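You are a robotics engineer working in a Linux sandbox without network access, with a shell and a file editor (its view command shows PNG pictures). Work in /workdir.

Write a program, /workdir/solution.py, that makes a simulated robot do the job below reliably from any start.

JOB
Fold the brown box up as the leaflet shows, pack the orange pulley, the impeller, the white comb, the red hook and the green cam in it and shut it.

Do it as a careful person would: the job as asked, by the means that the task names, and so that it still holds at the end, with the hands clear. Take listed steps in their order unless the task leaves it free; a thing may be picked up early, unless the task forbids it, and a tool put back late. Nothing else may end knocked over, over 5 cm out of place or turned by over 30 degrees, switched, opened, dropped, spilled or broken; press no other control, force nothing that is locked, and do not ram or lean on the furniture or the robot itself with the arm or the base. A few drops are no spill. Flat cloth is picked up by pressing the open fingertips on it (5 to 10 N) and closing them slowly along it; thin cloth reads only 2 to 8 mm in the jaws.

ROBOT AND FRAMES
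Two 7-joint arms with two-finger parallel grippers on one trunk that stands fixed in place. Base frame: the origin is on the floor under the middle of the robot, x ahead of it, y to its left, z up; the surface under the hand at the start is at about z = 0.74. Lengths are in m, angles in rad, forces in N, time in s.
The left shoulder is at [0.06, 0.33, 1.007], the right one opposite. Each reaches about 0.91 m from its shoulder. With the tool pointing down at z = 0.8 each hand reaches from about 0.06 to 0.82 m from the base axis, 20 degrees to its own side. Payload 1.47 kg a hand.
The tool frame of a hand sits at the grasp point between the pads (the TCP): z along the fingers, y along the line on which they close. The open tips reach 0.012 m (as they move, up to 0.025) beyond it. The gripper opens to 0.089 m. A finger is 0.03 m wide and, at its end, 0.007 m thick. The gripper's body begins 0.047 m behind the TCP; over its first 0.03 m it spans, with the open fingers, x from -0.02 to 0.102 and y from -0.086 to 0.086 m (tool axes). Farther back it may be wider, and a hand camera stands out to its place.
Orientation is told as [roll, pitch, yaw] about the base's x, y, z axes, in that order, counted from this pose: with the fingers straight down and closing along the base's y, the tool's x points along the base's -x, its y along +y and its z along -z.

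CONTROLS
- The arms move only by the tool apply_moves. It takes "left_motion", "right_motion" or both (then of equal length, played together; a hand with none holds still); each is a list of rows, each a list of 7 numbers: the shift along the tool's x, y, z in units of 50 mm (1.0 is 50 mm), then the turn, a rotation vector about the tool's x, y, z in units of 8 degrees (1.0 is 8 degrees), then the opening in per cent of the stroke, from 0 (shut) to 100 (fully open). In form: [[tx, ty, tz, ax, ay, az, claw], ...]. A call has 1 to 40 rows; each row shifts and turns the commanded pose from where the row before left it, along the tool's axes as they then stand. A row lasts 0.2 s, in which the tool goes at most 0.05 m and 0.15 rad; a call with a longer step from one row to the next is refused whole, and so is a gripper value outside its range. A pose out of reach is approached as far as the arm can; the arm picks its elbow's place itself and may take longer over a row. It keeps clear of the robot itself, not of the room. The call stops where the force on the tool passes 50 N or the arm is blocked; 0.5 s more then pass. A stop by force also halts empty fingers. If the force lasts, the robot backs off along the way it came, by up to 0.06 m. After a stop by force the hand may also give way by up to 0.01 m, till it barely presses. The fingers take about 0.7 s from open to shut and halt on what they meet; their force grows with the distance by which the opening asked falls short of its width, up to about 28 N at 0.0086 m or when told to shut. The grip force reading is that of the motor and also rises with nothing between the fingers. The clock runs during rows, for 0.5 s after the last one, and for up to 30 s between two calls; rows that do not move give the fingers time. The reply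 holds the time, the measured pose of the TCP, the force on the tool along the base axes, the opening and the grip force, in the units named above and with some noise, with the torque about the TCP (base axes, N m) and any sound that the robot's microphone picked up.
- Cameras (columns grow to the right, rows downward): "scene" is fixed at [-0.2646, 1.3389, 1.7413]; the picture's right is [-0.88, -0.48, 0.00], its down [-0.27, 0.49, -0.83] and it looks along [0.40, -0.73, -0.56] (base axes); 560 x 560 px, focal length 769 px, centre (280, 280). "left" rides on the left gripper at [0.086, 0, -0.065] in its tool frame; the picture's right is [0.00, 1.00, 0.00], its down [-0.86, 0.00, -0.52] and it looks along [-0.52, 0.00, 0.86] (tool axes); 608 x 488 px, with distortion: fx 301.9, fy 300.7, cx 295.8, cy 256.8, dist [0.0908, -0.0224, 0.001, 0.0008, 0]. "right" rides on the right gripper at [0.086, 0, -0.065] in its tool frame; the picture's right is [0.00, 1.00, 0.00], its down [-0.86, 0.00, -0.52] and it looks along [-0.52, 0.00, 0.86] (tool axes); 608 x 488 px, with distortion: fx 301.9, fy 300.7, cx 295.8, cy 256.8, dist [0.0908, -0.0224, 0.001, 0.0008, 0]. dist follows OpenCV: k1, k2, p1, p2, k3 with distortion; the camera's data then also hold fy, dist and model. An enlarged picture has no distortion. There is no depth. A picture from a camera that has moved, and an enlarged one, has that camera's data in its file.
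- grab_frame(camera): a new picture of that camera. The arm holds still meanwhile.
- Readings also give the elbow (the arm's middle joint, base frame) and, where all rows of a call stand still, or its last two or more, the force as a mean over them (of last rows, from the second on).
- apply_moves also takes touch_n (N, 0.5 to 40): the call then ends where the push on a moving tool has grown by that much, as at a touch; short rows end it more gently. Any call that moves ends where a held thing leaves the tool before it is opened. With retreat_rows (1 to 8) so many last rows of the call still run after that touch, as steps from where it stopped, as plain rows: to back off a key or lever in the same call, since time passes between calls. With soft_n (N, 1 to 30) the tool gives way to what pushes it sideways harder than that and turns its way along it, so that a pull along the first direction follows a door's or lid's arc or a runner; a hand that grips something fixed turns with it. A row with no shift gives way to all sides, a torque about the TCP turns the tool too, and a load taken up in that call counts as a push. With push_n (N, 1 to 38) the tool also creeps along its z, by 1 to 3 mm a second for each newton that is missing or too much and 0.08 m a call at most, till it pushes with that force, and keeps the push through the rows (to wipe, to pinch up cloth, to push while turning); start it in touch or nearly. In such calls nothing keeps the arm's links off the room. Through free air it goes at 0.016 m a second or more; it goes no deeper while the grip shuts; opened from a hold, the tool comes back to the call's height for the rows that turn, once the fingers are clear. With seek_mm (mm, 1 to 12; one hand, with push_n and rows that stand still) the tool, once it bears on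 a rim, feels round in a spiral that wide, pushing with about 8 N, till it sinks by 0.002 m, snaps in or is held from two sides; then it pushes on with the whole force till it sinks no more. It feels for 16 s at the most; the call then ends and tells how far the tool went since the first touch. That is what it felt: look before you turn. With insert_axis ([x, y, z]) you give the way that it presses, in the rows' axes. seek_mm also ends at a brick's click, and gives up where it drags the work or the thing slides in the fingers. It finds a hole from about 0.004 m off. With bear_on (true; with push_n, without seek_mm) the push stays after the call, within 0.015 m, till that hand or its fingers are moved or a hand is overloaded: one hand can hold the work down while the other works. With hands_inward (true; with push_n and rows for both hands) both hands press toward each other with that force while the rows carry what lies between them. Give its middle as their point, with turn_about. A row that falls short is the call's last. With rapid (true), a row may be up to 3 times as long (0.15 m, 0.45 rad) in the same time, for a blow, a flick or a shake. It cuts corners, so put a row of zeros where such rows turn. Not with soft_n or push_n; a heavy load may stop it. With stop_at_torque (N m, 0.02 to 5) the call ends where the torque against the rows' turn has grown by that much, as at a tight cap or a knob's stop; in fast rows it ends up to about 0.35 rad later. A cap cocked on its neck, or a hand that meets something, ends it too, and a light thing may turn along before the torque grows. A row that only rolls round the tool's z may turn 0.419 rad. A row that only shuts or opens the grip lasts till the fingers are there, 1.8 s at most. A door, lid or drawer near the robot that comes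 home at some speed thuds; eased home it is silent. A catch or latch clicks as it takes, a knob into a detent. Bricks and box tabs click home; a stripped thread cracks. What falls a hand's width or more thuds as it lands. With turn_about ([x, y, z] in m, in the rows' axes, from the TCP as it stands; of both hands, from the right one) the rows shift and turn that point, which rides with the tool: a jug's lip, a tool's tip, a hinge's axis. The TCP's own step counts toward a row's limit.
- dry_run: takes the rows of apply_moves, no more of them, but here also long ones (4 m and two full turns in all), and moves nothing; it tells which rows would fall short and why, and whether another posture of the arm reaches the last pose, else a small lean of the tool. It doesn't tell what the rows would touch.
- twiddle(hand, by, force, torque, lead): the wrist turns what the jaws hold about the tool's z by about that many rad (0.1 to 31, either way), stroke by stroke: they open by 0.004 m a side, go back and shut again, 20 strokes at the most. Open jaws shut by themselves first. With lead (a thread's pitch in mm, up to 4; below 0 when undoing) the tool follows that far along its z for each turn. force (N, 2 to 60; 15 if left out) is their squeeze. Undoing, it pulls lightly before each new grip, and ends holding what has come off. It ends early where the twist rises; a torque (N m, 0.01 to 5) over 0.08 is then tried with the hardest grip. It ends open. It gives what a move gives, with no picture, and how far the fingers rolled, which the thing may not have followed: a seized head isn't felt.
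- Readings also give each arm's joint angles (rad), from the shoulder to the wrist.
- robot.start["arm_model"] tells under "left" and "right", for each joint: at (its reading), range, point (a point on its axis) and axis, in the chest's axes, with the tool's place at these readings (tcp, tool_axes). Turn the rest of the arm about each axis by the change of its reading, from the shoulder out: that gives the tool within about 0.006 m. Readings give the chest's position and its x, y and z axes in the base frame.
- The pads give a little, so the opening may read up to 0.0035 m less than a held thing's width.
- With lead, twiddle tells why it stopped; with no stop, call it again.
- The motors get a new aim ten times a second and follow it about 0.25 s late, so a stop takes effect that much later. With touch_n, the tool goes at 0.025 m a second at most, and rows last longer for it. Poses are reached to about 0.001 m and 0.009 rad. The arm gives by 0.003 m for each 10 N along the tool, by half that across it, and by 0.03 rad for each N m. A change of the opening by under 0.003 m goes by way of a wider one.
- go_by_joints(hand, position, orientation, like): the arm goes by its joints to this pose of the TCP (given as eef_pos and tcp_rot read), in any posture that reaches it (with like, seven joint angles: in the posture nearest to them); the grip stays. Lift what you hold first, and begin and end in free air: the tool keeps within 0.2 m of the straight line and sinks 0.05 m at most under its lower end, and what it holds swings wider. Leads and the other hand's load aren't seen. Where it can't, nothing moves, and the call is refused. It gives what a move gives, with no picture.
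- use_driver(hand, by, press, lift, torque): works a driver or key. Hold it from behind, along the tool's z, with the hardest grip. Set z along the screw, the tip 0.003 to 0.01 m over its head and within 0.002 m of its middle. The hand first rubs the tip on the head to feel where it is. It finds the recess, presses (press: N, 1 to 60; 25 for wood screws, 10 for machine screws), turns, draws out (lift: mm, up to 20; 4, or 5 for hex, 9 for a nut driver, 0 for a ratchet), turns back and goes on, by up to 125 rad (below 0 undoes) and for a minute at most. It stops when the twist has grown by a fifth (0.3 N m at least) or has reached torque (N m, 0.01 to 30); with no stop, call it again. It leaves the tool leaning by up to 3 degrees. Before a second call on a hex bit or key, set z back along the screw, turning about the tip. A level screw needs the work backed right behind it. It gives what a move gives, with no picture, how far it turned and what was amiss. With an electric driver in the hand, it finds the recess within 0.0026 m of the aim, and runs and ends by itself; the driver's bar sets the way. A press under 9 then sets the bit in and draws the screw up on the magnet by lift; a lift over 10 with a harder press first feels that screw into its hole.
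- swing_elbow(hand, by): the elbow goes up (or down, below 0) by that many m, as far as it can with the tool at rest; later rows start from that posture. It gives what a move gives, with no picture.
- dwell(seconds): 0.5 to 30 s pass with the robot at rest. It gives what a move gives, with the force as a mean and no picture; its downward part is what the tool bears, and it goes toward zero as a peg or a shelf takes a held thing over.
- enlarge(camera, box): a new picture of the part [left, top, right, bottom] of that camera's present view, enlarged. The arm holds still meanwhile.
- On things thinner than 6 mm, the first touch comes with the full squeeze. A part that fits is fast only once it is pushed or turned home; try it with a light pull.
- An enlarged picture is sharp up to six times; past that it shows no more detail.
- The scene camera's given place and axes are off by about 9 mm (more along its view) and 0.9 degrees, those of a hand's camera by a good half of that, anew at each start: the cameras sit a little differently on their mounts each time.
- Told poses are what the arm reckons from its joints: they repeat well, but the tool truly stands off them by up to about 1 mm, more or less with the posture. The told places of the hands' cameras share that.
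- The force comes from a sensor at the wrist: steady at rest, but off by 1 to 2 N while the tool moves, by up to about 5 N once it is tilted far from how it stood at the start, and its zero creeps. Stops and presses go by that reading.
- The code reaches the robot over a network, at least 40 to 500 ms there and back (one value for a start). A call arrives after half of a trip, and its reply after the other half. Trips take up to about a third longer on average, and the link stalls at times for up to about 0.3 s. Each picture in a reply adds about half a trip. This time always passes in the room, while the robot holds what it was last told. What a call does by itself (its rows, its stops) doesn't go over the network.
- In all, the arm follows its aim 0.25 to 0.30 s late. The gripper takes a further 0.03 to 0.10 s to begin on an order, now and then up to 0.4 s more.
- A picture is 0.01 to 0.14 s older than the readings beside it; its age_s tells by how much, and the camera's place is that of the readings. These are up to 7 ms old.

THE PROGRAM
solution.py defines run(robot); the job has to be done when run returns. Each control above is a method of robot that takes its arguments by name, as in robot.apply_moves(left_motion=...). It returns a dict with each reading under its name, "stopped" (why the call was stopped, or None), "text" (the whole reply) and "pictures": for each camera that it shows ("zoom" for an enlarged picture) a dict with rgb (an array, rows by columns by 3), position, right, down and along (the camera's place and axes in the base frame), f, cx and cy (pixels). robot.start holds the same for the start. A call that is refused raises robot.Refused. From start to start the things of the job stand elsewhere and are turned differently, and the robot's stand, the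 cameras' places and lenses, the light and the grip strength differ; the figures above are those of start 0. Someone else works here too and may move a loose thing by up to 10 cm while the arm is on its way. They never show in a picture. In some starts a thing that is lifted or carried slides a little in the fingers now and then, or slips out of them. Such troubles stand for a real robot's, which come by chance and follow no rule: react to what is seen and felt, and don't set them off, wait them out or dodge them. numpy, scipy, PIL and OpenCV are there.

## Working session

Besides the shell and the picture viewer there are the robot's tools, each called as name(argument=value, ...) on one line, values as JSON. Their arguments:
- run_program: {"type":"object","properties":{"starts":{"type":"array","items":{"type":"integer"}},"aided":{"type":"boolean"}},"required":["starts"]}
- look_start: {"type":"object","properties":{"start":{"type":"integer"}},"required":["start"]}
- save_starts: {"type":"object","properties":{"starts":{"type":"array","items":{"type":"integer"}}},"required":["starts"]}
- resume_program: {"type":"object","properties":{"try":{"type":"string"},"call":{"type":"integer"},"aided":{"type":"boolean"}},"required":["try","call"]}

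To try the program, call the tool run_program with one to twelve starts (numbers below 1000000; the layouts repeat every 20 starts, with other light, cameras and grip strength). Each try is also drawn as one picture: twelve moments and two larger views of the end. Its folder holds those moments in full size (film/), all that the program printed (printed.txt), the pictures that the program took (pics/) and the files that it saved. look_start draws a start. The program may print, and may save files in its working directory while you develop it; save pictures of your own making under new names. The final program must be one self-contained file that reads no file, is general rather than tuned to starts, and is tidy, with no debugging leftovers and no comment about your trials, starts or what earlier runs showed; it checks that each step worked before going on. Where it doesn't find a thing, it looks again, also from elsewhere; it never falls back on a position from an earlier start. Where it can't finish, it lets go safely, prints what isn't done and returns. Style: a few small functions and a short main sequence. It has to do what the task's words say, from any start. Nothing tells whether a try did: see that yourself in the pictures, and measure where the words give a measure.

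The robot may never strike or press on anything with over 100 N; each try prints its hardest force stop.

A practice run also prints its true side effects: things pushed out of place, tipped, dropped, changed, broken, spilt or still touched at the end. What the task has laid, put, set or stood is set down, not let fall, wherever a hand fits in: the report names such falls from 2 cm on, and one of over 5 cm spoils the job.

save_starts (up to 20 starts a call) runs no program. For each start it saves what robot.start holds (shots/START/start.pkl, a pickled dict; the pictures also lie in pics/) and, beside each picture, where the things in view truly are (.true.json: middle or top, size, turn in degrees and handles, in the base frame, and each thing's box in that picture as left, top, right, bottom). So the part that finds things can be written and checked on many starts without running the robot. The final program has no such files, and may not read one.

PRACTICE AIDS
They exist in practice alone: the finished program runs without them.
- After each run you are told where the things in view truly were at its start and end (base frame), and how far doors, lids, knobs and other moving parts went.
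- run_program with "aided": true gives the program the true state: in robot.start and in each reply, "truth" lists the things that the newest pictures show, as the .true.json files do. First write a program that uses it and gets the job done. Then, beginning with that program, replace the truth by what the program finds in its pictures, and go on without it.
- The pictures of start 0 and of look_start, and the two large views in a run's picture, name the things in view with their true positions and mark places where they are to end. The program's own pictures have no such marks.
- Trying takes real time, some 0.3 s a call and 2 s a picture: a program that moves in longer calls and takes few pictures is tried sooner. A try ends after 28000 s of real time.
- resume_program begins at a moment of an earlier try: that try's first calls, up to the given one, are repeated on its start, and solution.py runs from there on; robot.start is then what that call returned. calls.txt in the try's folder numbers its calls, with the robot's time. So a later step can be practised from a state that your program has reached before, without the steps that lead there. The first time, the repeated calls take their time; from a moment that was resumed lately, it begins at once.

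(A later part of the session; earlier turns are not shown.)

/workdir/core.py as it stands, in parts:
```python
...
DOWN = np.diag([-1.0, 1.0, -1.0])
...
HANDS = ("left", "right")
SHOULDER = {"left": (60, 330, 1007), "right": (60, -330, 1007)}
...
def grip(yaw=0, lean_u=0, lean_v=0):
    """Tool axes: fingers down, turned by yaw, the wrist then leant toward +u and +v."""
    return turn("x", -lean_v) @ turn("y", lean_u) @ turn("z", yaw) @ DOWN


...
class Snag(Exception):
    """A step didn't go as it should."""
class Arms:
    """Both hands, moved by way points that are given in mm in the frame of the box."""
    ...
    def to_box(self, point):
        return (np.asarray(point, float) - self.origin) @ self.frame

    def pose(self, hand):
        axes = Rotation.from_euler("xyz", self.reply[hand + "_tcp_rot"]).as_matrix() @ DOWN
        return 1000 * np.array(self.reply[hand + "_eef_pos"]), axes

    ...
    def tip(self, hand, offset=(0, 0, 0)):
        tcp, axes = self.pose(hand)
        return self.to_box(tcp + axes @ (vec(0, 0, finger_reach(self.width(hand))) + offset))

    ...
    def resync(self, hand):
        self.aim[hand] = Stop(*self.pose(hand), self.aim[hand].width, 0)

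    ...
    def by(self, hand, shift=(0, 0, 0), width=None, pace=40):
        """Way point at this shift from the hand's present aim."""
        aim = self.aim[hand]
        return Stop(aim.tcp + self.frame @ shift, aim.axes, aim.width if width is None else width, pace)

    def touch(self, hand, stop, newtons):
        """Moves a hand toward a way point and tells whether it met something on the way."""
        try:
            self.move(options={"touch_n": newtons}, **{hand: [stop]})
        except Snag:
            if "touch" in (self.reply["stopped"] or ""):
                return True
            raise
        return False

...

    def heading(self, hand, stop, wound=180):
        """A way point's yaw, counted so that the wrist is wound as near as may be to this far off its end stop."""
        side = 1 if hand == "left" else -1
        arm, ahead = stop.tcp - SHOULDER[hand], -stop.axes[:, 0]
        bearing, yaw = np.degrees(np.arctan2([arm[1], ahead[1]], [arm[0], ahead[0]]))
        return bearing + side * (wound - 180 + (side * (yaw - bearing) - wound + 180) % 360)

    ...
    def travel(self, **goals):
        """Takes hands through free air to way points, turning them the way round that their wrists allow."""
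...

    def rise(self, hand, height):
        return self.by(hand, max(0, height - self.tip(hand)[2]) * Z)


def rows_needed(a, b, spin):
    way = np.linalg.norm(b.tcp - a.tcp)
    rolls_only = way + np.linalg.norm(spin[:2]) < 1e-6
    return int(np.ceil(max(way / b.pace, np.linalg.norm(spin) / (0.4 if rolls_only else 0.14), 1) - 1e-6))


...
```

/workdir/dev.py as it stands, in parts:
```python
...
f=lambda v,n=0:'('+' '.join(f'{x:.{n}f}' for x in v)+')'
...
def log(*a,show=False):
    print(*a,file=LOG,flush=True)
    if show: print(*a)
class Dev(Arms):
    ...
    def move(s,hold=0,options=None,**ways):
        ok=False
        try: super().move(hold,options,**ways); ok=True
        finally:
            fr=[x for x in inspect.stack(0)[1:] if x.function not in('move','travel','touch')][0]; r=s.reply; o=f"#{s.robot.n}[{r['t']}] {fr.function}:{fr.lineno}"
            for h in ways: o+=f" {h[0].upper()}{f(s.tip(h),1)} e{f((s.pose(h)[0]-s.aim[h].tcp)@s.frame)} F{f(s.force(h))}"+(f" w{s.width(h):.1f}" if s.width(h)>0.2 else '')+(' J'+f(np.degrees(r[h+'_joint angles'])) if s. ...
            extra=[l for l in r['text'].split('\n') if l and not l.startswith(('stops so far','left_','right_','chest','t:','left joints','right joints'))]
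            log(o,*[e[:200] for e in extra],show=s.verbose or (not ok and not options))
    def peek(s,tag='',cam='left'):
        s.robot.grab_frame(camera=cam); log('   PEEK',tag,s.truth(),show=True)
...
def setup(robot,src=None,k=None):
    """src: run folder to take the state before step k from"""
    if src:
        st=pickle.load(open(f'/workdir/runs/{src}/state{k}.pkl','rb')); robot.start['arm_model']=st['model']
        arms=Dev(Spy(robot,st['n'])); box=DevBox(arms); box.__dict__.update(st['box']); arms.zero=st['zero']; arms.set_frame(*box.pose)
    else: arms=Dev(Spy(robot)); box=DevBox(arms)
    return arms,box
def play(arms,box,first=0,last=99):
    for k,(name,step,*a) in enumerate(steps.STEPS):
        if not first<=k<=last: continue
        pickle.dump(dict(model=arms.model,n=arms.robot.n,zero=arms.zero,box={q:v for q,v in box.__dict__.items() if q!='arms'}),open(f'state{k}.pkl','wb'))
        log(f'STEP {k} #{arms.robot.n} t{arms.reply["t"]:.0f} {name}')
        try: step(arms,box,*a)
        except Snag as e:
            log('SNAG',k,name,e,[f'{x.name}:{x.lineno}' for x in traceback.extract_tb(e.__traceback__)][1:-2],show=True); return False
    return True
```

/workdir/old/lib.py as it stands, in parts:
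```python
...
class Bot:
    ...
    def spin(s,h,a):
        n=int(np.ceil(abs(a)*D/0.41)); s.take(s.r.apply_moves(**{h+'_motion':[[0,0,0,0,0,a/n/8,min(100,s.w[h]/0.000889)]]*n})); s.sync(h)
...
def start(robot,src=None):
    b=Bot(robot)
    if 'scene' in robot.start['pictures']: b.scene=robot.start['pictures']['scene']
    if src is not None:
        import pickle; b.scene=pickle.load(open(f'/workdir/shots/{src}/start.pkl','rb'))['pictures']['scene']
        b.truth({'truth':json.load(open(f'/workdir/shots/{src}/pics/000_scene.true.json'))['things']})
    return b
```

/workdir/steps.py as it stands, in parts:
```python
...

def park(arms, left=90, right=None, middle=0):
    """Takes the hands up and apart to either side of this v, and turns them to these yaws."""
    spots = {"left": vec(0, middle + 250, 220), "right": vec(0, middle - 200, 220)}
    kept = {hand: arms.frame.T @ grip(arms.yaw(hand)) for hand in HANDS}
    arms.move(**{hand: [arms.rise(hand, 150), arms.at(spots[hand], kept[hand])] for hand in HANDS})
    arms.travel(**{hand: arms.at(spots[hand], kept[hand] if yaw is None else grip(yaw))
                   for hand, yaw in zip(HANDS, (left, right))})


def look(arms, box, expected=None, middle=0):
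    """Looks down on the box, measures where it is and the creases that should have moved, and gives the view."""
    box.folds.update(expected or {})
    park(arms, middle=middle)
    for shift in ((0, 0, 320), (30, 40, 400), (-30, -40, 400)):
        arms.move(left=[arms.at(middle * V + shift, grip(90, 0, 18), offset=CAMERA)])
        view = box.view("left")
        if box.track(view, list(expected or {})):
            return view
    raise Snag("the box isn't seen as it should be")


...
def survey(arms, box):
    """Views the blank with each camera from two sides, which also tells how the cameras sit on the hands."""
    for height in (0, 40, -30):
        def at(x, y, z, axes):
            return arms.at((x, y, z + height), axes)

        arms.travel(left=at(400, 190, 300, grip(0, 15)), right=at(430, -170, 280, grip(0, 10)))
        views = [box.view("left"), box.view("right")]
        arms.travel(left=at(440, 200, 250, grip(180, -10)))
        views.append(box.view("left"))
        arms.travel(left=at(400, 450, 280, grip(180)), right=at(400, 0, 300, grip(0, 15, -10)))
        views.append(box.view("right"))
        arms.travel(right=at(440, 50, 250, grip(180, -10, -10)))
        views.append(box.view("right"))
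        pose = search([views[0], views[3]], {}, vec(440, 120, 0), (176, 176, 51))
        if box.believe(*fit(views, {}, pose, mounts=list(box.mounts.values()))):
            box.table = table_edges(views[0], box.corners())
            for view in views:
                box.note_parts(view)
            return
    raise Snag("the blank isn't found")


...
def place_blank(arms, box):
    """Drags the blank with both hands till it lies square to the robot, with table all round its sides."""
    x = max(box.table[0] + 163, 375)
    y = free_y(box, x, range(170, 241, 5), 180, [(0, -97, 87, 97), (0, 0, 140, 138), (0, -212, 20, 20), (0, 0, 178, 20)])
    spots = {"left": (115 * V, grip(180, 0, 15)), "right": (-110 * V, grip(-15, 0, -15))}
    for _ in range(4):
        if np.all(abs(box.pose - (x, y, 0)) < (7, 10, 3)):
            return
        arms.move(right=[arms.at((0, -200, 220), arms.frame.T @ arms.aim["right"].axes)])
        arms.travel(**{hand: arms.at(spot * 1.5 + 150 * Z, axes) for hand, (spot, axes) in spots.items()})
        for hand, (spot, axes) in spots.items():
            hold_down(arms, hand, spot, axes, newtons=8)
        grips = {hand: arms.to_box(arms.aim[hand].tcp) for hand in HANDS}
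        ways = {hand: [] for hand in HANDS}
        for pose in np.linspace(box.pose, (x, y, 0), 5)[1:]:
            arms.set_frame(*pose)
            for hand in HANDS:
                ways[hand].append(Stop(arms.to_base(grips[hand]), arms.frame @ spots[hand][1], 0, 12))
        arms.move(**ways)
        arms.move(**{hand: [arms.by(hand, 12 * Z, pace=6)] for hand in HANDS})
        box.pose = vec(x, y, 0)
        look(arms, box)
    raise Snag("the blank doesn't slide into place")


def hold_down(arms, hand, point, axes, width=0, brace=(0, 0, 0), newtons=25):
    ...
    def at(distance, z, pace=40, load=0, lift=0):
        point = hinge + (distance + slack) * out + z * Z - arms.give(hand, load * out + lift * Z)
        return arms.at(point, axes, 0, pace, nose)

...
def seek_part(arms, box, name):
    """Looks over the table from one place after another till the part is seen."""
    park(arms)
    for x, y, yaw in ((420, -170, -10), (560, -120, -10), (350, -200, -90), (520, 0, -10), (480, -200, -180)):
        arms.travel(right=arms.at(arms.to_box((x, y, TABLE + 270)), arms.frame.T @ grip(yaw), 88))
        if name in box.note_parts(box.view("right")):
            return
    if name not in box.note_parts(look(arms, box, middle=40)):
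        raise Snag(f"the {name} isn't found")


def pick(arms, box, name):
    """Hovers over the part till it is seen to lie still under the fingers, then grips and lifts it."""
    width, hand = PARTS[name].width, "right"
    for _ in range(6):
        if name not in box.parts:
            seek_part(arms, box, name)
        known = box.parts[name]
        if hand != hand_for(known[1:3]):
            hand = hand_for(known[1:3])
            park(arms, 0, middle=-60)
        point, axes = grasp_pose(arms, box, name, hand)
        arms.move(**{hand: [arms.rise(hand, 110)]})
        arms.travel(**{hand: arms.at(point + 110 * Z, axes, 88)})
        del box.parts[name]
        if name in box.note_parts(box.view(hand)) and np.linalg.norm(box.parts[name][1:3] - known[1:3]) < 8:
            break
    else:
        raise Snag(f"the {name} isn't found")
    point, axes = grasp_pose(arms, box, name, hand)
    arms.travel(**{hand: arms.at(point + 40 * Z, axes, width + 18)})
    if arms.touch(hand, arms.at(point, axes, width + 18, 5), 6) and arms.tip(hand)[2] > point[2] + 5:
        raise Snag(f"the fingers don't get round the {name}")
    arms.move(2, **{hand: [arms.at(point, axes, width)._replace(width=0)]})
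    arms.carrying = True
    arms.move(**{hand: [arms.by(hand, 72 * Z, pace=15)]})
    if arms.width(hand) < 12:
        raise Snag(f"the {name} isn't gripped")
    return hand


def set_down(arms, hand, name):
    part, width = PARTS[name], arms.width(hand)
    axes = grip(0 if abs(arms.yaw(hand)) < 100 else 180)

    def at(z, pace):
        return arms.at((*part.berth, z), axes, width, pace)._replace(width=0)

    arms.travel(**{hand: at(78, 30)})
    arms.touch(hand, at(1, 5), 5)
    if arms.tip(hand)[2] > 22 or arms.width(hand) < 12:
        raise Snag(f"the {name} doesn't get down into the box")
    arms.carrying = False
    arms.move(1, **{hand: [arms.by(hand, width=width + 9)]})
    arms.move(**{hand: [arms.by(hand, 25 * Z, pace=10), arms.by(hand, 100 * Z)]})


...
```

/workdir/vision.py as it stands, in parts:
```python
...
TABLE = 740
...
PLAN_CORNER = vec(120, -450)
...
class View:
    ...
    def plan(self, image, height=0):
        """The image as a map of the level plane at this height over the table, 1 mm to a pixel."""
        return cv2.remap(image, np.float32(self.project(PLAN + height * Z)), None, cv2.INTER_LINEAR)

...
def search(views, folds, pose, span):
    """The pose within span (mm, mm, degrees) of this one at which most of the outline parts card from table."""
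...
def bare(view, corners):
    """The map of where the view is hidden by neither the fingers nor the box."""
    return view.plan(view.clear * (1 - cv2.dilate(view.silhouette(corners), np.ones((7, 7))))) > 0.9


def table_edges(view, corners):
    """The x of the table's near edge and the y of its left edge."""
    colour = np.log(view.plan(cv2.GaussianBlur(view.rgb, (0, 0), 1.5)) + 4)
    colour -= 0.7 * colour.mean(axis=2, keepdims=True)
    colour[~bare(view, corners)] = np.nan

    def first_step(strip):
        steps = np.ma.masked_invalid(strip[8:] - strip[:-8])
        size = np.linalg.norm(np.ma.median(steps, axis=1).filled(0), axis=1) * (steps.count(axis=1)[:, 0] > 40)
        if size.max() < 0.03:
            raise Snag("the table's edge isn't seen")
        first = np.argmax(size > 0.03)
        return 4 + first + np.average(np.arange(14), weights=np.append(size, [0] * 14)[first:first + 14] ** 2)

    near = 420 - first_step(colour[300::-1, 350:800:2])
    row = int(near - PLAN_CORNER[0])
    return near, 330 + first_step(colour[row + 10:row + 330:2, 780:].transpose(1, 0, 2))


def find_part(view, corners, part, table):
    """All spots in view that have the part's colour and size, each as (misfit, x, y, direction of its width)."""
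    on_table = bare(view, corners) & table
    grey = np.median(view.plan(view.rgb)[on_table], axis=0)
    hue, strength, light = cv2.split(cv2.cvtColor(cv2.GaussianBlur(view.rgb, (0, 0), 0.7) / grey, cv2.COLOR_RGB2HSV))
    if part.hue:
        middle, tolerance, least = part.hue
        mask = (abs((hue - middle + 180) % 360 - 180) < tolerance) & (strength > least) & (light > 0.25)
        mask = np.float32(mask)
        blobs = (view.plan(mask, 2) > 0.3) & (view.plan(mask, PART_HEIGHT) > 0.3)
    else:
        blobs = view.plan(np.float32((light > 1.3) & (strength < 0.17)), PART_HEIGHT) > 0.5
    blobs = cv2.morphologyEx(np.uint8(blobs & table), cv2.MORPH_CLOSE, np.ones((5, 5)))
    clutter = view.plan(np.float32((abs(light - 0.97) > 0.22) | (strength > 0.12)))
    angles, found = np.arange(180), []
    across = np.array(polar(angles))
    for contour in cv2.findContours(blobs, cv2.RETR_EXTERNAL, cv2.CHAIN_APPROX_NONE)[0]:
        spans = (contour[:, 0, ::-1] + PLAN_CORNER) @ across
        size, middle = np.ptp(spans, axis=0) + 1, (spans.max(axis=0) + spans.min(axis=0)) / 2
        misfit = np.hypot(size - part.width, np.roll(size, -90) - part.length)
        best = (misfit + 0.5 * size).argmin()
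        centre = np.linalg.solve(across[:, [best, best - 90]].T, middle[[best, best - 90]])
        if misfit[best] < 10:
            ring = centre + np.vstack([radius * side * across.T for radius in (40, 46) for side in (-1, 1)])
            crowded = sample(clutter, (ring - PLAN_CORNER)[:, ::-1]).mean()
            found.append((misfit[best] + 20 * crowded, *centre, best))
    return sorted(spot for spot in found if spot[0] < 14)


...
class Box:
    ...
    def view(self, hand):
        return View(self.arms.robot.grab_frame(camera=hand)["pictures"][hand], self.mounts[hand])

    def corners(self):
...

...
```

```bash
cd /workdir
python3 - <<'E'
s=open('core.py').read()
a=s.index("    def heading(self"); b=s.index("    def rise(self")
s=s[:a]+'''    def fly(self, hand, stop):
        """Takes a hand through free air to a way point, with the elbow upright and the wrist unwound."""
        side, arm, ahead = 1 if hand == "left" else -1, stop.tcp - SHOULDER[hand], -stop.axes[:, 0]
        bearing, yaw = np.degrees(np.arctan2([arm[1], ahead[1]], [arm[0], ahead[0]]))
        like = np.radians([-side * bearing, 15, 0, 110, 0, 90, side * (yaw - bearing) % 360 - 180])
        self.reply = self.robot.go_by_joints(hand=hand, position=(stop.tcp / 1000).tolist(), like=like.tolist(),
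                                             orientation=Rotation.from_matrix(stop.axes @ DOWN).as_euler("xyz").tolist())
        self.resync(hand)
        if self.reply["stopped"]:
            raise Snag("a move was cut short")

'''+s[b:]
s=s.replace('''    def rise(self, hand, height):
        return self.by(hand, max(0, height - self.tip(hand)[2]) * Z)
''','''    def rise(self, hand, height, width=None):
        return self.by(hand, max(0, height - self.tip(hand)[2]) * Z, width)
''')
s=s.replace('''    way = np.linalg.norm(b.tcp - a.tcp)
    rolls_only = way + np.linalg.norm(spin[:2]) < 1e-6
    return int(np.ceil(max(way / b.pace, np.linalg.norm(spin) / (0.4 if rolls_only else 0.14), 1) - 1e-6))
''','''    return int(np.ceil(max(np.linalg.norm(b.tcp - a.tcp) / b.pace, np.linalg.norm(spin) / 0.14, 1) - 1e-6))
''')
open('core.py','w').write(s)

s=open('vision.py').read()
a=s.index("def table_edges"); b=s.index("def find_part")
s=s[:a]+'''def table_edges(left_view, right_view, corners):
    """The x of the table's near edge and the y of its left edge."""
    def colours(view):
        colour = np.log(view.plan(cv2.GaussianBlur(view.rgb, (0, 0), 1.5)) + 4)
        return np.where(bare(view, corners)[..., None], colour - 0.7 * colour.mean(axis=2, keepdims=True), np.nan)

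    def first_step(strip, least):
        steps = np.ma.masked_invalid(strip[8:] - strip[:-8])
        size = np.linalg.norm(np.ma.median(steps, axis=1).filled(0), axis=1) * (steps.count(axis=1)[:, 0] > least)
        if size.max() < 0.03:
            raise Snag("the table's edge isn't seen")
        first = np.argmax(size > 0.03)
        return 4 + first + np.average(np.arange(14), weights=np.append(size, [0] * 14)[first:first + 14] ** 2)

    near = 420 - first_step(colours(right_view)[300::-1, 50:600:2], 110)
    row = int(near - PLAN_CORNER[0])
    return near, 330 + first_step(colours(left_view)[row + 10:row + 330:2, 780:].transpose(1, 0, 2), 40)


'''+s[b:]
open('vision.py','w').write(s)

s=open('steps.py').read()
a=s.index("def park"); b=s.index("def look")
s=s[:a]+'''def park(arms, left=90, right=None, middle=0):
    """Takes the hands up and apart to either side of this v, and turns them to these yaws."""
    arms.move(**{hand: [arms.rise(hand, 170, 0)] for hand in HANDS})
    for hand, yaw, v in zip(HANDS, (left, right), (250, -200)):
        axes = arms.frame.T @ arms.aim[hand].axes if yaw is None else grip(yaw)
        arms.fly(hand, arms.at((0, middle + v, 220), axes))


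'''+s[b:]
a=s.index("    for height in (0, 40, -30):"); b=s.index("        pose = search([views[0]")
s=s[:a]+'''    def view_from(hand, x, y, z, axes):
        arms.fly(hand, arms.at((x, y, z + height), axes))
        return box.view(hand)

    arms.move(**{hand: [arms.rise(hand, 260, 0)] for hand in HANDS})
    for height in (0, 40, -30):
        views = [view_from("right", 400, -170, 300, grip(0, 15)), view_from("left", 400, 190, 300, grip(0, 15)),
                 view_from("left", 440, 200, 250, grip(180, -10))]
        arms.move(left=[arms.at((400, 450, 280), grip(180))])
        views += [view_from("right", 400, 0, 300, grip(0, 15, -10)), view_from("right", 440, 50, 250, grip(180, -10, -10))]
'''+s[b:]
s=s.replace("search([views[0], views[3]]","search([views[1], views[3]]").replace("table_edges(views[0], box.corners())","table_edges(views[1], views[0], box.corners())")
s=s.replace('''"right": (-110 * V, grip(-15, 0, -15))}''','''"right": (-110 * V, grip(180, 0, -15))}''')
s=s.replace('''        arms.move(right=[arms.at((0, -200, 220), arms.frame.T @ arms.aim["right"].axes)])
        arms.travel(**{hand: arms.at(spot * 1.5 + 150 * Z, axes) for hand, (spot, axes) in spots.items()})
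''','''        park(arms, 180, 180)
''')
s=s.replace('''arms.travel(right=arms.at(arms.to_box((x, y, TABLE + 270)), arms.frame.T @ grip(yaw), 88))''','''arms.fly("right", arms.at(arms.to_box((x, y, TABLE + 270)), arms.frame.T @ grip(yaw)))''')
s=s.replace('''        arms.move(**{hand: [arms.rise(hand, 110)]})
        arms.travel(**{hand: arms.at(point + 110 * Z, axes, 88)})
''','''        arms.move(**{hand: [arms.rise(hand, 110, 88)]})
        arms.fly(hand, arms.at(point + 120 * Z, axes, 88))
''')
s=s.replace('''    arms.travel(**{hand: arms.at(point + 40 * Z, axes, width + 18)})
''','''    arms.fly(hand, arms.at(point + 120 * Z, axes, 88))
    arms.move(**{hand: [arms.at(point + 40 * Z, axes, width + 18)]})
''')
s=s.replace('''arms.by(hand, 72 * Z, pace=15)''','''arms.by(hand, 100 * Z, pace=15)''')
s=s.replace('''    axes = grip(0 if abs(arms.yaw(hand)) < 100 else 180)
''','''    axes = grip(0 if arms.aim[hand].axes[0, 0] < 0 else 180)
''')
s=s.replace('''    arms.travel(**{hand: at(78, 30)})
''','''    arms.fly(hand, at(110, 30))
    arms.move(**{hand: [at(60, 15)]})
''')
open('steps.py','w').write(s)

s=open('dev.py').read()
s=s.replace('''    def peek(s''','''    def fly(s,hand,stop):
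        try: super().fly(hand,stop)
        finally:
            r=s.reply; extra=[l for l in r['text'].split('\\n') if l and not l.startswith(('stops so far','left_','right_','chest','t:','left joints','right joints'))]
            log(f"#{s.robot.n}[{r['t']}] fly {hand[0].upper()}{f(s.tip(hand))} e{f(s.pose(hand)[0]-stop.tcp)} J{f(np.degrees(r[hand+'_joint angles']))}",*[e[:200] for e in extra],show=s.verbose or bool(extra))
    def peek(s''')
s=s.replace("except Snag as e:","except (Snag,arms.robot.Refused) as e:")
s=s.replace("""        log(f'STEP {k} #""","""        if k==1: log('TABLE',f(box.table),show=True)
        log(f'STEP {k} #""")
open('dev.py','w').write(s)
E
grep -n "travel\|\.yaw(" core.py steps.py vision.py
cat > solution.py <<'E'
import sys; sys.path.insert(0,'/workdir')
from dev import *
def run(robot):
    arms,box=setup(robot); play(arms,box)
E
```

```text
(no output)
```

run_program(starts=[10,0], aided=true)

```text
start 10: the program ran to its end; ended at 607 s after 236 calls; force stops 0; side effects: order hook is still touched; picture: runs/057_start10/film.png
truly, at the start (base frame, m): brown box middle [0.4, 0.18, 0.741], turned 1.0 degrees; orange pulley middle [0.331, -0.085, 0.748], turned 23.0 degrees; brown box inside top [0.4, 0.182, 0.743], turned 1.0 degrees; impeller middle [0.444, -0.093, 0.748], turned 101.0 degrees; white comb middle [0.584, 0.038, 0.748], turned -97.0 degrees; red hook middle [0.455, -0.177, 0.748], turned 105.0 degrees; green cam middle [0.368, -0.194, 0.748], turned -44.0 degrees; brown box right side middle [0.513, 0.182, 0.741], turned to -0.0 degrees (shut 90.0, open 0.0); brown box right back ear middle [0.511, 0.29, 0.741], turned to 0.0 degrees (shut 90.0, open 0.0); brown box back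 wall middle [0.398, 0.288, 0.741], turned to -0.0 degrees (shut 90.0, open 0.0); yellow plug middle [0.434, -0.276, 0.745], turned -90.0 degrees; brown box right front ear middle [0.516, 0.075, 0.741], turned to -0.0 degrees (shut 90.0, open 0.0); brown box right lid wing middle [0.498, 0.397, 0.741], turned to 0.0 degrees (shut 90.0, open 0.0); brown box front wall middle [0.403, 0.072, 0.741], turned to -0.0 degrees (shut 90.0, open 0.0); yellow plug middle [0.434, -0.324, 0.745], turned -90.0 degrees; brown box lid middle [0.396, 0.391, 0.741], turned to 0.0 degrees (shut 90.0, open 0.0)
truly, at the end (base frame, m): brown box middle [0.381, 0.051, 0.741], turned 0.0 degrees; orange pulley middle [0.331, -0.085, 0.748], turned 23.0 degrees; brown box inside top [0.381, 0.053, 0.743], turned 0.0 degrees; impeller middle [0.444, -0.093, 0.748], turned 101.0 degrees; white comb middle [0.584, 0.038, 0.748], turned -97.0 degrees; red hook middle [0.333, 0.034, 0.752], turned 89.0 degrees; brown box left side middle [0.294, 0.051, 0.768], turned to 88.9 degrees (shut 90.0, open 0.0); brown box left front ear middle [0.324, -0.028, 0.769], turned to 89.6 degrees (shut 90.0, open 0.0); brown box inner wall middle [0.381, -0.024, 0.769], turned to 95.2 degrees (shut 90.0, open 0.0); brown box front wall middle [0.381, -0.031, 0.768], turned to 89.5 degrees (shut 90.0, open 0.0); brown box wall top middle [0.381, -0.028, 0.795], turned to 84.0 degrees (shut 90.0, open 0.0); brown box lid flap middle [0.38, 0.291, 0.89], turned to 62.2 degrees (shut 90.0, open 0.0); brown box left back ear middle [0.323, 0.131, 0.769], turned to 85.2 degrees (shut 90.0, open 0.0); brown box back wall middle [0.381, 0.153, 0.758], turned to 38.0 degrees (shut 90.0, open 0.0); brown box right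 side middle [0.468, 0.051, 0.768], turned to 88.9 degrees (shut 90.0, open 0.0); brown box right back ear middle [0.439, 0.131, 0.769], turned to 85.9 degrees (shut 90.0, open 0.0)
truly, parts that move: brown box right side turns from 90 (shut) to 0 (open) degrees: -0 at the start, -0 to 146.4 on the way, 88.9 at the end; brown box right back ear turns from 90 (shut) to 0 (open) degrees: 0 at the start, -27.8 to 154.9 on the way, 85.9 at the end; brown box back wall turns from 90 (shut) to 0 (open) degrees: -0 at the start, -0.9 to 91 on the way, 38 at the end; brown box right front ear turns from 90 (shut) to 0 (open) degrees: -0 at the start, -27.8 to 152.5 on the way, 89.6 at the end; brown box right lid wing turns from 90 (shut) to 0 (open) degrees: 0 at the start, 0 to 164.3 on the way, 95.9 at the end; brown box front wall turns from 90 (shut) to 0 (open) degrees: -0 at the start, -0 to 91.6 on the way, 89.5 at the end; brown box lid turns from 90 (shut) to 0 (open) degrees: 0 at the start, -0.3 to 1 on the way, -0.1 at the end; brown box left side turns from 90 (shut) to 0 (open) degrees: -0 at the start, -0 to 147 on the way, 88.9 at the end
   FIT #12 1.00 [401.1 179.3   1.1]  | true (-1 1 1) 1 0 
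TABLE (194 508)
   FIT #26 1.00 [381.  180.4   0.3]  | true (-1 1 2) 0 0 
   FIT #43 0.88 [380.4 180.2   0.5] side-85 | true (-0 1 1) 1 0 lbe-12 lfe-12 ls84
   FIT #61 0.74 [380.2 180.4   0.6] side+86 | true (-0 1 1) 1 0 lbe-12 lfe-12 ls84 rbe-11 rfe-11 rs84
   FIT #79 0.65 [380.8 179.4   0.7] ear-+90 ear++92 | true (-0 -0 2) 1 0 lbe86 lfe-12 ls85 rbe87 rfe-11 rs82
   FIT #79 0.65 [380.8 179.4   0.7] ear-+90 ear++92 | true (-0 -0 2) 1 0 lbe86 lfe-12 ls85 rbe87 rfe-11 rs82
   FIT #79 0.65 [380.8 179.4   0.7] ear-+90 ear++92 | true (-0 -0 2) 1 0 lbe86 lfe-12 ls85 rbe87 rfe-11 rs82
   FIT #81 0.85 [381.3 180.1   0.7] ear-+92 ear++104 | true (-1 -0 2) 1 0 lbe86 lfe-12 ls85 rbe87 rfe-11 rs82
   FIT #98 0.97 [381.2 179.6   0.6] ear--101 ear+-90 | true (-1 0 1) 1 0 lbe86 lfe85 ls84 rbe87 rfe86 rs83
   FIT #133 1.00 [381.3 179.7   0.3] front89 inner100 | true (-0 0 1) 0 0 fw90 iw96 lbe86 ls89 rbe87 rfe90 rs89 wt84
   FIT #143 1.00 [381.1  51.7  -0.2]  | true (-0 0 2) 0 0 fw90 iw95 lbe86 lfe90 ls89 rbe87 rs89 wt84
   FIT #160 1.00 [381.1  51.1  -0.3] base38 back38 | true (-0 18 51) 0 38 fw90 iw95 lbe85 lfe90 ls89 rbe86 rfe90 rs89 wt84
   FIT #177 1.00 [381.1  51.5  -0. ] wing-98 | true (-0 18 51) 0 37 fw90 iw95 lfe90 llw97 ls89 rfe90 rs89 wt84
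   FIT #195 1.00 [381.2  51.3  -0. ] wing+97 | true (-0 17 51) 0 37 fw90 iw95 lfe90 llw97 ls89 rfe90 rlw96 rs89 wt84
   FIT #213 0.99 [380.8  51.1  -0. ] flap62 | true (0 17 51) 0 37 fw90 iw95 lfe90 ls89 lf62 rfe90 rlw96 rs89 wt84
   FIT #222 1.00 [381.2  50.5  -0. ] base0 back38 | true (-0 1 1) 0 0 bw38 fw90 lbe85 llw97 lf62 rbe86 rlw96 wt84
SNAG 13 pack the parts a move was cut short ['pack:360', 'set_down:343', 'touch:104']

start 0: the program ran to its end; ended at 135 s after 68 calls; force stops 0; side effects: none; picture: runs/057_start0/film.png
truly, at the start (base frame, m): brown box middle [0.451, 0.135, 0.741], turned 33.0 degrees; orange pulley middle [0.684, -0.104, 0.748], turned -110.0 degrees; brown box inside top [0.45, 0.136, 0.743], turned 33.0 degrees; impeller middle [0.348, -0.099, 0.748], turned -176.0 degrees; white comb middle [0.577, -0.171, 0.748], turned 38.0 degrees; red hook middle [0.481, -0.138, 0.748], turned -45.0 degrees; green cam middle [0.654, -0.028, 0.748], turned -107.0 degrees; yellow plug middle [0.534, -0.276, 0.745], turned -90.0 degrees; yellow plug middle [0.534, -0.324, 0.745], turned -90.0 degrees; brown box front wall middle [0.51, 0.045, 0.741], turned to -0.0 degrees (shut 90.0, open 0.0); brown box left side middle [0.356, 0.073, 0.741], turned to -0.0 degrees (shut 90.0, open 0.0); yellow lead middle [0.424, -0.3, 0.743]; brown box wall top middle [0.527, 0.02, 0.741], turned to -0.0 degrees (shut 90.0, open 0.0); brown box back wall middle [0.391, 0.225, 0.741], turned to -0.0 degrees (shut 90.0, open 0.0); brown box right side middle [0.545, 0.197, 0.741], turned to -0.0 degrees (shut 90.0, open 0.0); brown box left front ear middle [0.416, -0.017, 0.741], turned to -0.0 degrees (shut 90.0, open 0.0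)
truly, at the end (base frame, m): brown box middle [0.453, 0.179, 0.742], turned 2.0 degrees; brown box inside top [0.453, 0.181, 0.743], turned 2.0 degrees; impeller middle [0.348, -0.099, 0.748], turned -176.0 degrees; white comb middle [0.577, -0.171, 0.748], turned 38.0 degrees; red hook middle [0.481, -0.138, 0.748], turned -45.0 degrees; green cam middle [0.654, -0.028, 0.748], turned -107.0 degrees; brown box back wall middle [0.45, 0.288, 0.742], turned to -0.0 degrees (shut 90.0, open 0.0); brown box inner wall middle [0.459, 0.012, 0.742], turned to 0.0 degrees (shut 90.0, open 0.0); brown box wall top middle [0.458, 0.041, 0.742], turned to 0.6 degrees (shut 90.0, open 0.0); brown box right back ear middle [0.563, 0.291, 0.742], turned to 0.2 degrees (shut 90.0, open 0.0); brown box front wall middle [0.457, 0.071, 0.742], turned to -0.0 degrees (shut 90.0, open 0.0); brown box left back ear middle [0.337, 0.283, 0.742], turned to 0.0 degrees (shut 90.0, open 0.0); brown box right side middle [0.566, 0.183, 0.742], turned to 0.2 degrees (shut 90.0, open 0.0); brown box left side middle [0.34, 0.176, 0.742], turned to 0.0 degrees (shut 90.0, open 0.0); brown box lid middle [0.446, 0.391, 0.741], turned to 0.0 degrees (shut 90.0, open 0.0); brown box left front ear middle [0.344, 0.068, 0.742], turned to 0.1 degrees (shut 90.0, open 0.0)
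truly, parts that move: brown box front wall turns from 90 (shut) to 0 (open) degrees: -0 at the start, -0 to -0 on the way, -0 at the end; brown box left side turns from 90 (shut) to 0 (open) degrees: -0 at the start, -0 to -0 on the way, 0 at the end; brown box wall top turns from 90 (shut) to 0 (open) degrees: -0 at the start, -0 to 0.6 on the way, 0.6 at the end; brown box back wall turns from 90 (shut) to 0 (open) degrees: -0 at the start, -0 to -0 on the way, -0 at the end; brown box right side turns from 90 (shut) to 0 (open) degrees: -0 at the start, -0 to 0.2 on the way, 0.2 at the end; brown box left front ear turns from 90 (shut) to 0 (open) degrees: -0 at the start, -0 to 0.1 on the way, 0.1 at the end; brown box inner wall turns from 90 (shut) to 0 (open) degrees: -0 at the start, -0 to 0.1 on the way, 0 at the end; brown box right front ear turns from 90 (shut) to 0 (open) degrees: -0 at the start, -0 to 0.1 on the way, 0 at the end
   FIT #12 1.00 [451.5 134.6  33.3]  | true (-0 1 1) 33 0 
TABLE (291 509)
   FIT #26 1.00 [455.2 172.3  11.7]  | true (-1 -0 1) 12 0 
   FIT #40 1.00 [455.1 178.2   5.5]  | true (-1 -0 2) 6 0 
   FIT #54 1.00 [455.3 179.3   3.1]  | true (-1 -0 2) 3 0 
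   FIT #68 1.00 [454.2 179.4   1.8]  | true (-1 -0 2) 2 0 
SNAG 1 square the blank the blank doesn't slide into place []
```

```bash
cd /workdir; sed -n '/STEP 13/,$p' runs/057_start10/log.txt | cut -c1-330; echo; sed -n '/STEP 1 /,/FIT #40/p' runs/057_start0/log.txt | cut -c1-250
```

```text
STEP 13 #222 t578 pack the parts
#223[579.4] park:6 L(-0.6 94.6 209.8) e(-0 -0 1) F(0 -0 -0) J(14 -25 5 143 23 59 -83) R(-0.3 -159.8 220.3) e(0 -0 0) F(-0 0 0) J(33 -16 1 130 0 66 124)
#224[580.8] fly L(0 250 219) e(0 0 -1) J(6 -30 -1 142 -0 68 -84)
#225[587.0] fly R(-0 -200 220) e(-0 0 0) J(47 -21 -16 134 -6 66 -145)
#226[588.5] pick:314 R(-0.2 -199.8 232.0) e(0 0 -0) F(-0 -0 0) w88.3 J(47 -21 -16 134 -6 66 -145)
#227[589.9] fly R(74 -229 122) e(0 -0 -0) J(46 -1 -25 134 -1 47 -171)
   PARTS #228 hookm3(-2 0 0) camm2(-2 1 -1) impellerm1(-3 -1 -45)
#229[592.4] fly R(72 -228 123) e(0 -0 -0) J(47 -2 -25 135 -1 47 -173)
#230[593.5] pick:323 R(71.7 -227.2 42.8) e(-0 0 0) F(-0 0 -0) w68.3 J(32 8 -10 138 3 34 -175)
#231[595.9] pick:324 R(72.0 -227.0 2.2) e(0 0 -0) F(-0 -0 0) w68.3 J(26 14 -5 139 3 27 -176)
#232[597.7] pick:326 R(71.9 -227.0 2.6) e(0 0 0) F(-0 -0 -0) w49.7 J(26 14 -5 139 3 28 -176)
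#233[599.9] pick:328 R(71.8 -227.2 102.7) e(-0 0 0) F(-0 -0 -0) w49.7 J(26 -1 -4 136 0 45 -174)
#234[601.9] fly R(-50 -17 110) e(-0 -0 -0) J(41 4 12 129 -1 47 -126)
#235[603.4] set_down:342 R(-49.6 -16.9 60.1) e(0 0 0) F(-0 -0 -0) w49.7 J(41 10 12 131 -3 39 -124)
#236[606.8] set_down:343 R(-50.1 -16.6 3.9) e(0 0 0) F(-0 -0 0) w49.7 J(42 18 11 132 -7 30 -122) stopped in row 12 (right hand): the force on the tool changed by as much as was asked; the commanded pose now lies on the row's line, as far along as the tool got
SNAG 13 pack the parts a move was cut short ['pack:360', 'set_down:343', 'touch:104']

STEP 1 #12 t22 square the blank
#13[33.2] park:6 L(129.6 291.7 279.3) e(-0 -0 -1) F(-0 -0 -0) J(9 -25 -23 127 -10 77 -10) R(-55.9 -64.2 249.8) e(0 -0 0) F(0 -0 -0) J(52 0 -6 114 -0 52 46)
#14[35.1] fly L(0 250 220) e(-0 0 0) J(-3 -46 0 151 -0 74 30)
#15[37.1] fly R(-0 -200 220) e(-0 -0 0) J(31 22 0 86 0 73 -3)
#16[39.4] hold_down:86 L(-0.6 113.9 12.0) e(-1 -1 0) F(-0 -0 0) J(21 -3 -3 162 45 13 8)
#17[41.2] hold_down:89 L(-0.5 115.2 3.5) e(0 -1 3) F(-0 1 7) J(22 -1 -3 161 52 12 3)
#18[43.3] hold_down:86 R(1.4 -109.4 12.3) e(1 1 0) F(0 0 0) J(28 36 7 100 15 44 -10)
#19[45.4] hold_down:89 R(0.8 -110.7 3.4) e(2 -0 5) F(-0 -0 6) J(28 37 7 101 16 43 -11)
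#20[48.3] place_blank:77 L(-1.6 114.9 3.3) e(-1 -1 3) F(-4 -2 9) J(11 10 -11 143 35 32 -30) R(3.0 -110.7 3.7) e(4 -1 5) F(3 -1 7) J(41 29 3 118 23 24 22)
#21[49.6] place_blank:78 L(-2.1 116.0 11.6) e(-1 0 -1) F(-0 0 -0) J(11 9 -12 143 33 33 -29) R(-1.6 -110.6 10.2) e(-0 -0 -1) F(0 -0 -0) J(41 28 3 118 23 25 23)
#22[51.3] park:6 L(-0.9 116.4 170.6) e(-0 0 -0) F(-0 1 -1) J(10 -12 -13 136 15 57 -11) R(-2.4 -111.4 170.0) e(-1 -1 -0) F(-0 -0 -0) J(42 11 -0 113 15 47 32)
#23[54.2] fly L(-0 250 220) e(-1 -0 0) J(-13 -13 -1 128 -0 65 -104)
#24[55.7] fly R(0 -200 220) e(0 -0 0) J(36 -1 -4 118 15 56 25)
#25[57.6] look:17 L(-0.6 54.5 207.9) e(-0 0 -1) F(-0 1 -0) J(-2 -14 5 132 21 63 -97)
   FIT #26 1.00 [455.2 172.3  11.7]  | true (-1 -0 1) 12 0 
#27[59.3] park:6 L(10.9 61.8 207.8) e(-0 1 -1) F(-0 0 -0) J(-2 -14 5 132 21 63 -97) R(-40.0 -187.8 219.9) e(-0 1 -0) F(-0 -0 -0) J(36 -1 -4 118 15 56 25)
#28[62.2] fly L(0 250 220) e(0 -0 0) J(-14 -23 0 136 0 67 -2)
#29[63.6] fly R(0 -199 220) e(0 1 -0) J(37 11 -3 100 1 68 23)
#30[65.9] hold_down:86 L(-0.5 115.1 11.8) e(-0 0 -0) F(-0 0 -0) J(-1 4 3 150 34 26 -17)
#31[67.8] hold_down:89 L(1.5 114.8 3.5) e(3 -1 3) F(1 -0 5) J(-1 6 4 150 36 24 -19)
#32[69.8] hold_down:86 R(-0.7 -111.1 12.4) e(-1 -1 0) F(-0 0 0) J(35 31 5 111 20 33 11)
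#33[71.9] hold_down:89 R(0.0 -110.3 3.3) e(1 1 4) F(-0 -1 7) J(34 32 6 111 20 31 11)
#34[73.5] place_blank:77 L(-1.3 115.9 3.6) e(0 1 3) F(-3 -2 8) J(-3 10 2 143 30 30 -27) R(3.4 -110.8 3.6) e(5 0 5) F(3 -1 6) J(40 29 3 118 22 25 23)
#35[74.8] place_blank:78 L(-1.3 115.6 12.4) e(0 0 0) F(-0 0 -0) J(-3 8 2 144 29 32 -26) R(-1.5 -110.7 10.5) e(-0 0 -0) F(0 -0 -0) J(40 28 3 118 21 26 24)
#36[76.5] park:6 L(-0.8 114.9 170.0) e(1 -0 0) F(0 0 -0) J(-4 -12 0 136 18 58 -13) R(-1.5 -111.2 169.3) e(0 -0 -1) F(-0 0 -0) J(41 11 0 112 15 48 32)
#37[79.3] fly L(-1 250 220) e(-1 0 -0) J(-10 -13 -4 128 -1 65 -104)
#38[81.5] fly R(-0 -199 220) e(-0 0 -0) J(36 -1 -3 118 15 55 25)
#39[83.3] look:17 L(0.2 54.2 208.9) e(0 -0 0) F(0 0 0) J(1 -14 3 132 21 62 -96)
   FIT #40 1.00 [455.1 178.2   5.5]  | true (-1 -0 2) 6 0 
```

View /workdir/runs/057_start10/film.png

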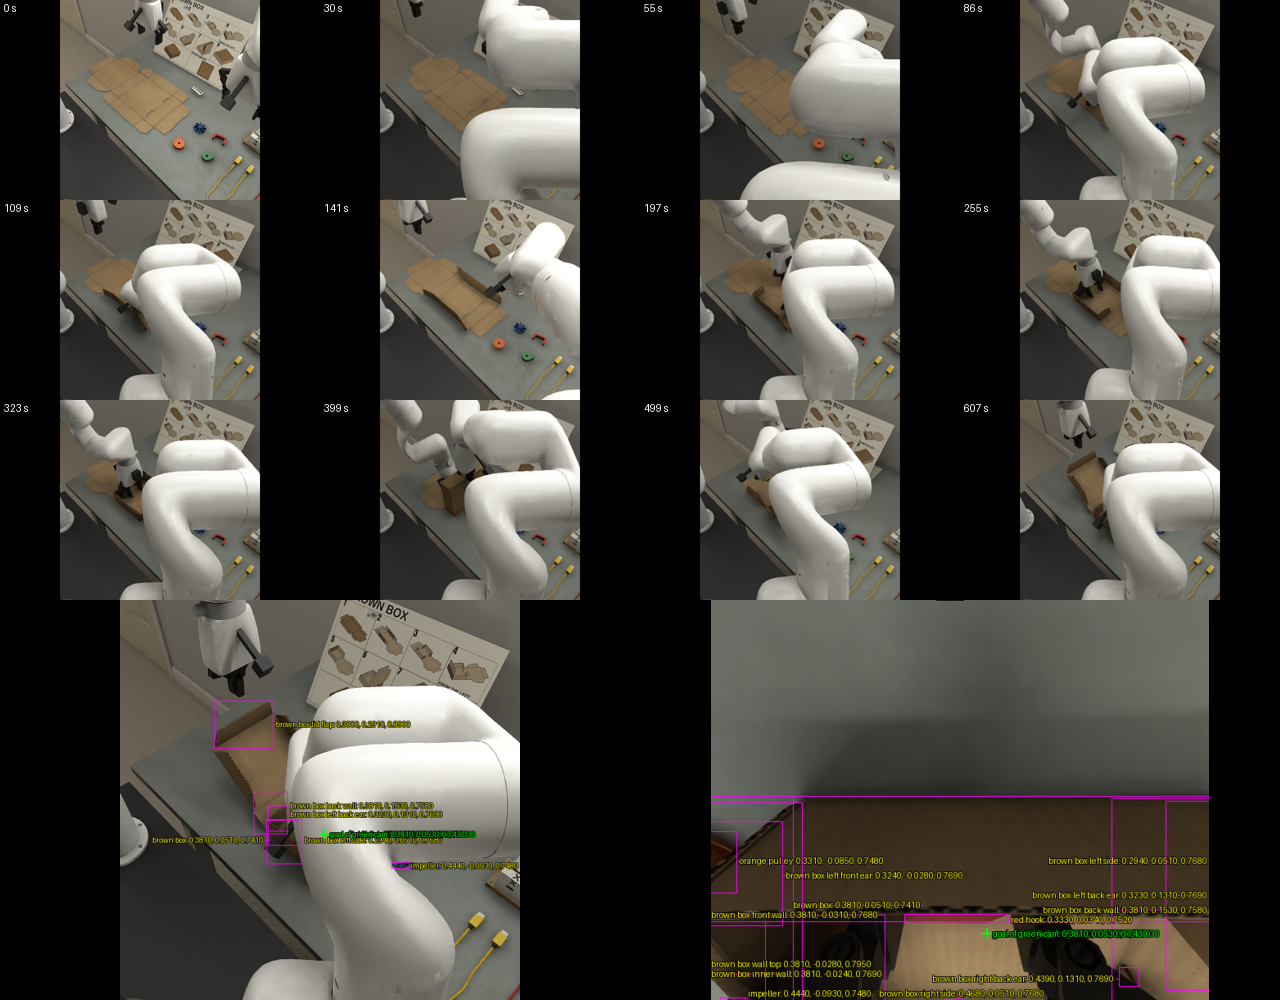

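```bash
cd /workdir && python3 - <<'E'
s=open('core.py').read()
s=s.replace('''if "touch" in (self.reply["stopped"] or ""):''','''if "as was asked" in (self.reply["stopped"] or ""):''')
open('core.py','w').write(s)
s=open('steps.py').read()
s=s.replace("hold_down(arms, hand, spot, axes, newtons=8)","hold_down(arms, hand, spot, axes, newtons=18)")
open('steps.py','w').write(s)
E
cat > solution.py <<'E'
import sys; sys.path.insert(0,'/workdir')
from dev import *
def run(robot):
    if robot.start['t']>100:
        arms,box=setup(robot,'057_start10',13); play(arms,box,13)
    else:
        arms,box=setup(robot,'057_start0',1); play(arms,box,1,1)
E
```

```text
(no output)
```

resume_program(try="057_start0", call=12, aided=true)

```text
start 0: the program ran to its end; ended at 108 s after 47 calls; force stops 0; side effects: none; picture: runs/058_start0/film.png
truly, at the start (base frame, m): brown box middle [0.451, 0.135, 0.741], turned 33.0 degrees; orange pulley middle [0.684, -0.104, 0.748], turned -110.0 degrees; brown box inside top [0.45, 0.136, 0.743], turned 33.0 degrees; impeller middle [0.348, -0.099, 0.748], turned -176.0 degrees; white comb middle [0.577, -0.171, 0.748], turned 38.0 degrees; red hook middle [0.481, -0.138, 0.748], turned -45.0 degrees; green cam middle [0.654, -0.028, 0.748], turned -107.0 degrees; yellow plug middle [0.534, -0.276, 0.745], turned -90.0 degrees; yellow plug middle [0.534, -0.324, 0.745], turned -90.0 degrees; brown box front wall middle [0.51, 0.045, 0.741], turned to -0.0 degrees (shut 90.0, open 0.0); brown box left side middle [0.356, 0.073, 0.741], turned to -0.0 degrees (shut 90.0, open 0.0); yellow lead middle [0.424, -0.3, 0.743]; brown box wall top middle [0.527, 0.02, 0.741], turned to -0.0 degrees (shut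 90.0, open 0.0); brown box back wall middle [0.391, 0.225, 0.741], turned to -0.0 degrees (shut 90.0, open 0.0); brown box right side middle [0.545, 0.197, 0.741], turned to -0.0 degrees (shut 90.0, open 0.0); brown box left front ear middle [0.416, -0.017, 0.741], turned to -0.0 degrees (shut 90.0, open 0.0)
truly, at the end (base frame, m): brown box middle [0.449, 0.178, 0.742], turned 3.0 degrees; brown box inside top [0.449, 0.179, 0.743], turned 3.0 degrees; impeller middle [0.348, -0.099, 0.748], turned -176.0 degrees; white comb middle [0.577, -0.171, 0.748], turned 38.0 degrees; red hook middle [0.481, -0.138, 0.748], turned -45.0 degrees; green cam middle [0.654, -0.028, 0.748], turned -107.0 degrees; brown box back wall middle [0.444, 0.286, 0.741], turned to 0.0 degrees (shut 90.0, open 0.0); brown box inner wall middle [0.457, 0.01, 0.742], turned to -0.0 degrees (shut 90.0, open 0.0); brown box wall top middle [0.455, 0.04, 0.742], turned to 1.1 degrees (shut 90.0, open 0.0); brown box right back ear middle [0.557, 0.29, 0.742], turned to 0.1 degrees (shut 90.0, open 0.0); brown box front wall middle [0.454, 0.07, 0.742], turned to -0.0 degrees (shut 90.0, open 0.0); brown box right side middle [0.562, 0.183, 0.742], turned to 0.1 degrees (shut 90.0, open 0.0); brown box left back ear middle [0.331, 0.28, 0.742], turned to 0.1 degrees (shut 90.0, open 0.0); brown box left side middle [0.336, 0.173, 0.742], turned to 0.2 degrees (shut 90.0, open 0.0); brown box lid middle [0.44, 0.389, 0.741], turned to 0.0 degrees (shut 90.0, open 0.0); brown box left front ear middle [0.341, 0.065, 0.742], turned to 0.1 degrees (shut 90.0, open 0.0)
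truly, parts that move: brown box front wall turns from 90 (shut) to 0 (open) degrees: -0 at the start, -0.1 to -0 on the way, -0 at the end; brown box left side turns from 90 (shut) to 0 (open) degrees: -0 at the start, -0 to 0.2 on the way, 0.2 at the end; brown box wall top turns from 90 (shut) to 0 (open) degrees: -0 at the start, -0 to 1.2 on the way, 1.1 at the end; brown box back wall turns from 90 (shut) to 0 (open) degrees: -0 at the start, -0 to -0 on the way, 0 at the end; brown box right side turns from 90 (shut) to 0 (open) degrees: -0 at the start, -0 to 0.1 on the way, 0.1 at the end; brown box left front ear turns from 90 (shut) to 0 (open) degrees: -0 at the start, -0 to 0.1 on the way, 0.1 at the end; brown box inner wall turns from 90 (shut) to 0 (open) degrees: -0 at the start, -0 to -0 on the way, -0 at the end; brown box right front ear turns from 90 (shut) to 0 (open) degrees: -0 at the start, -0 to 0.1 on the way, 0.1 at the end
TABLE (291 509)
   FIT #27 1.00 [450.8 173.9   9.9]  | true (-1 -1 2) 10 0 
   FIT #43 1.00 [451.3 178.    3.9]  | true (-1 0 2) 4 0 
   FIT #59 1.00 [450.1 177.5   2.4]  | true (-1 1 2) 3 0
```

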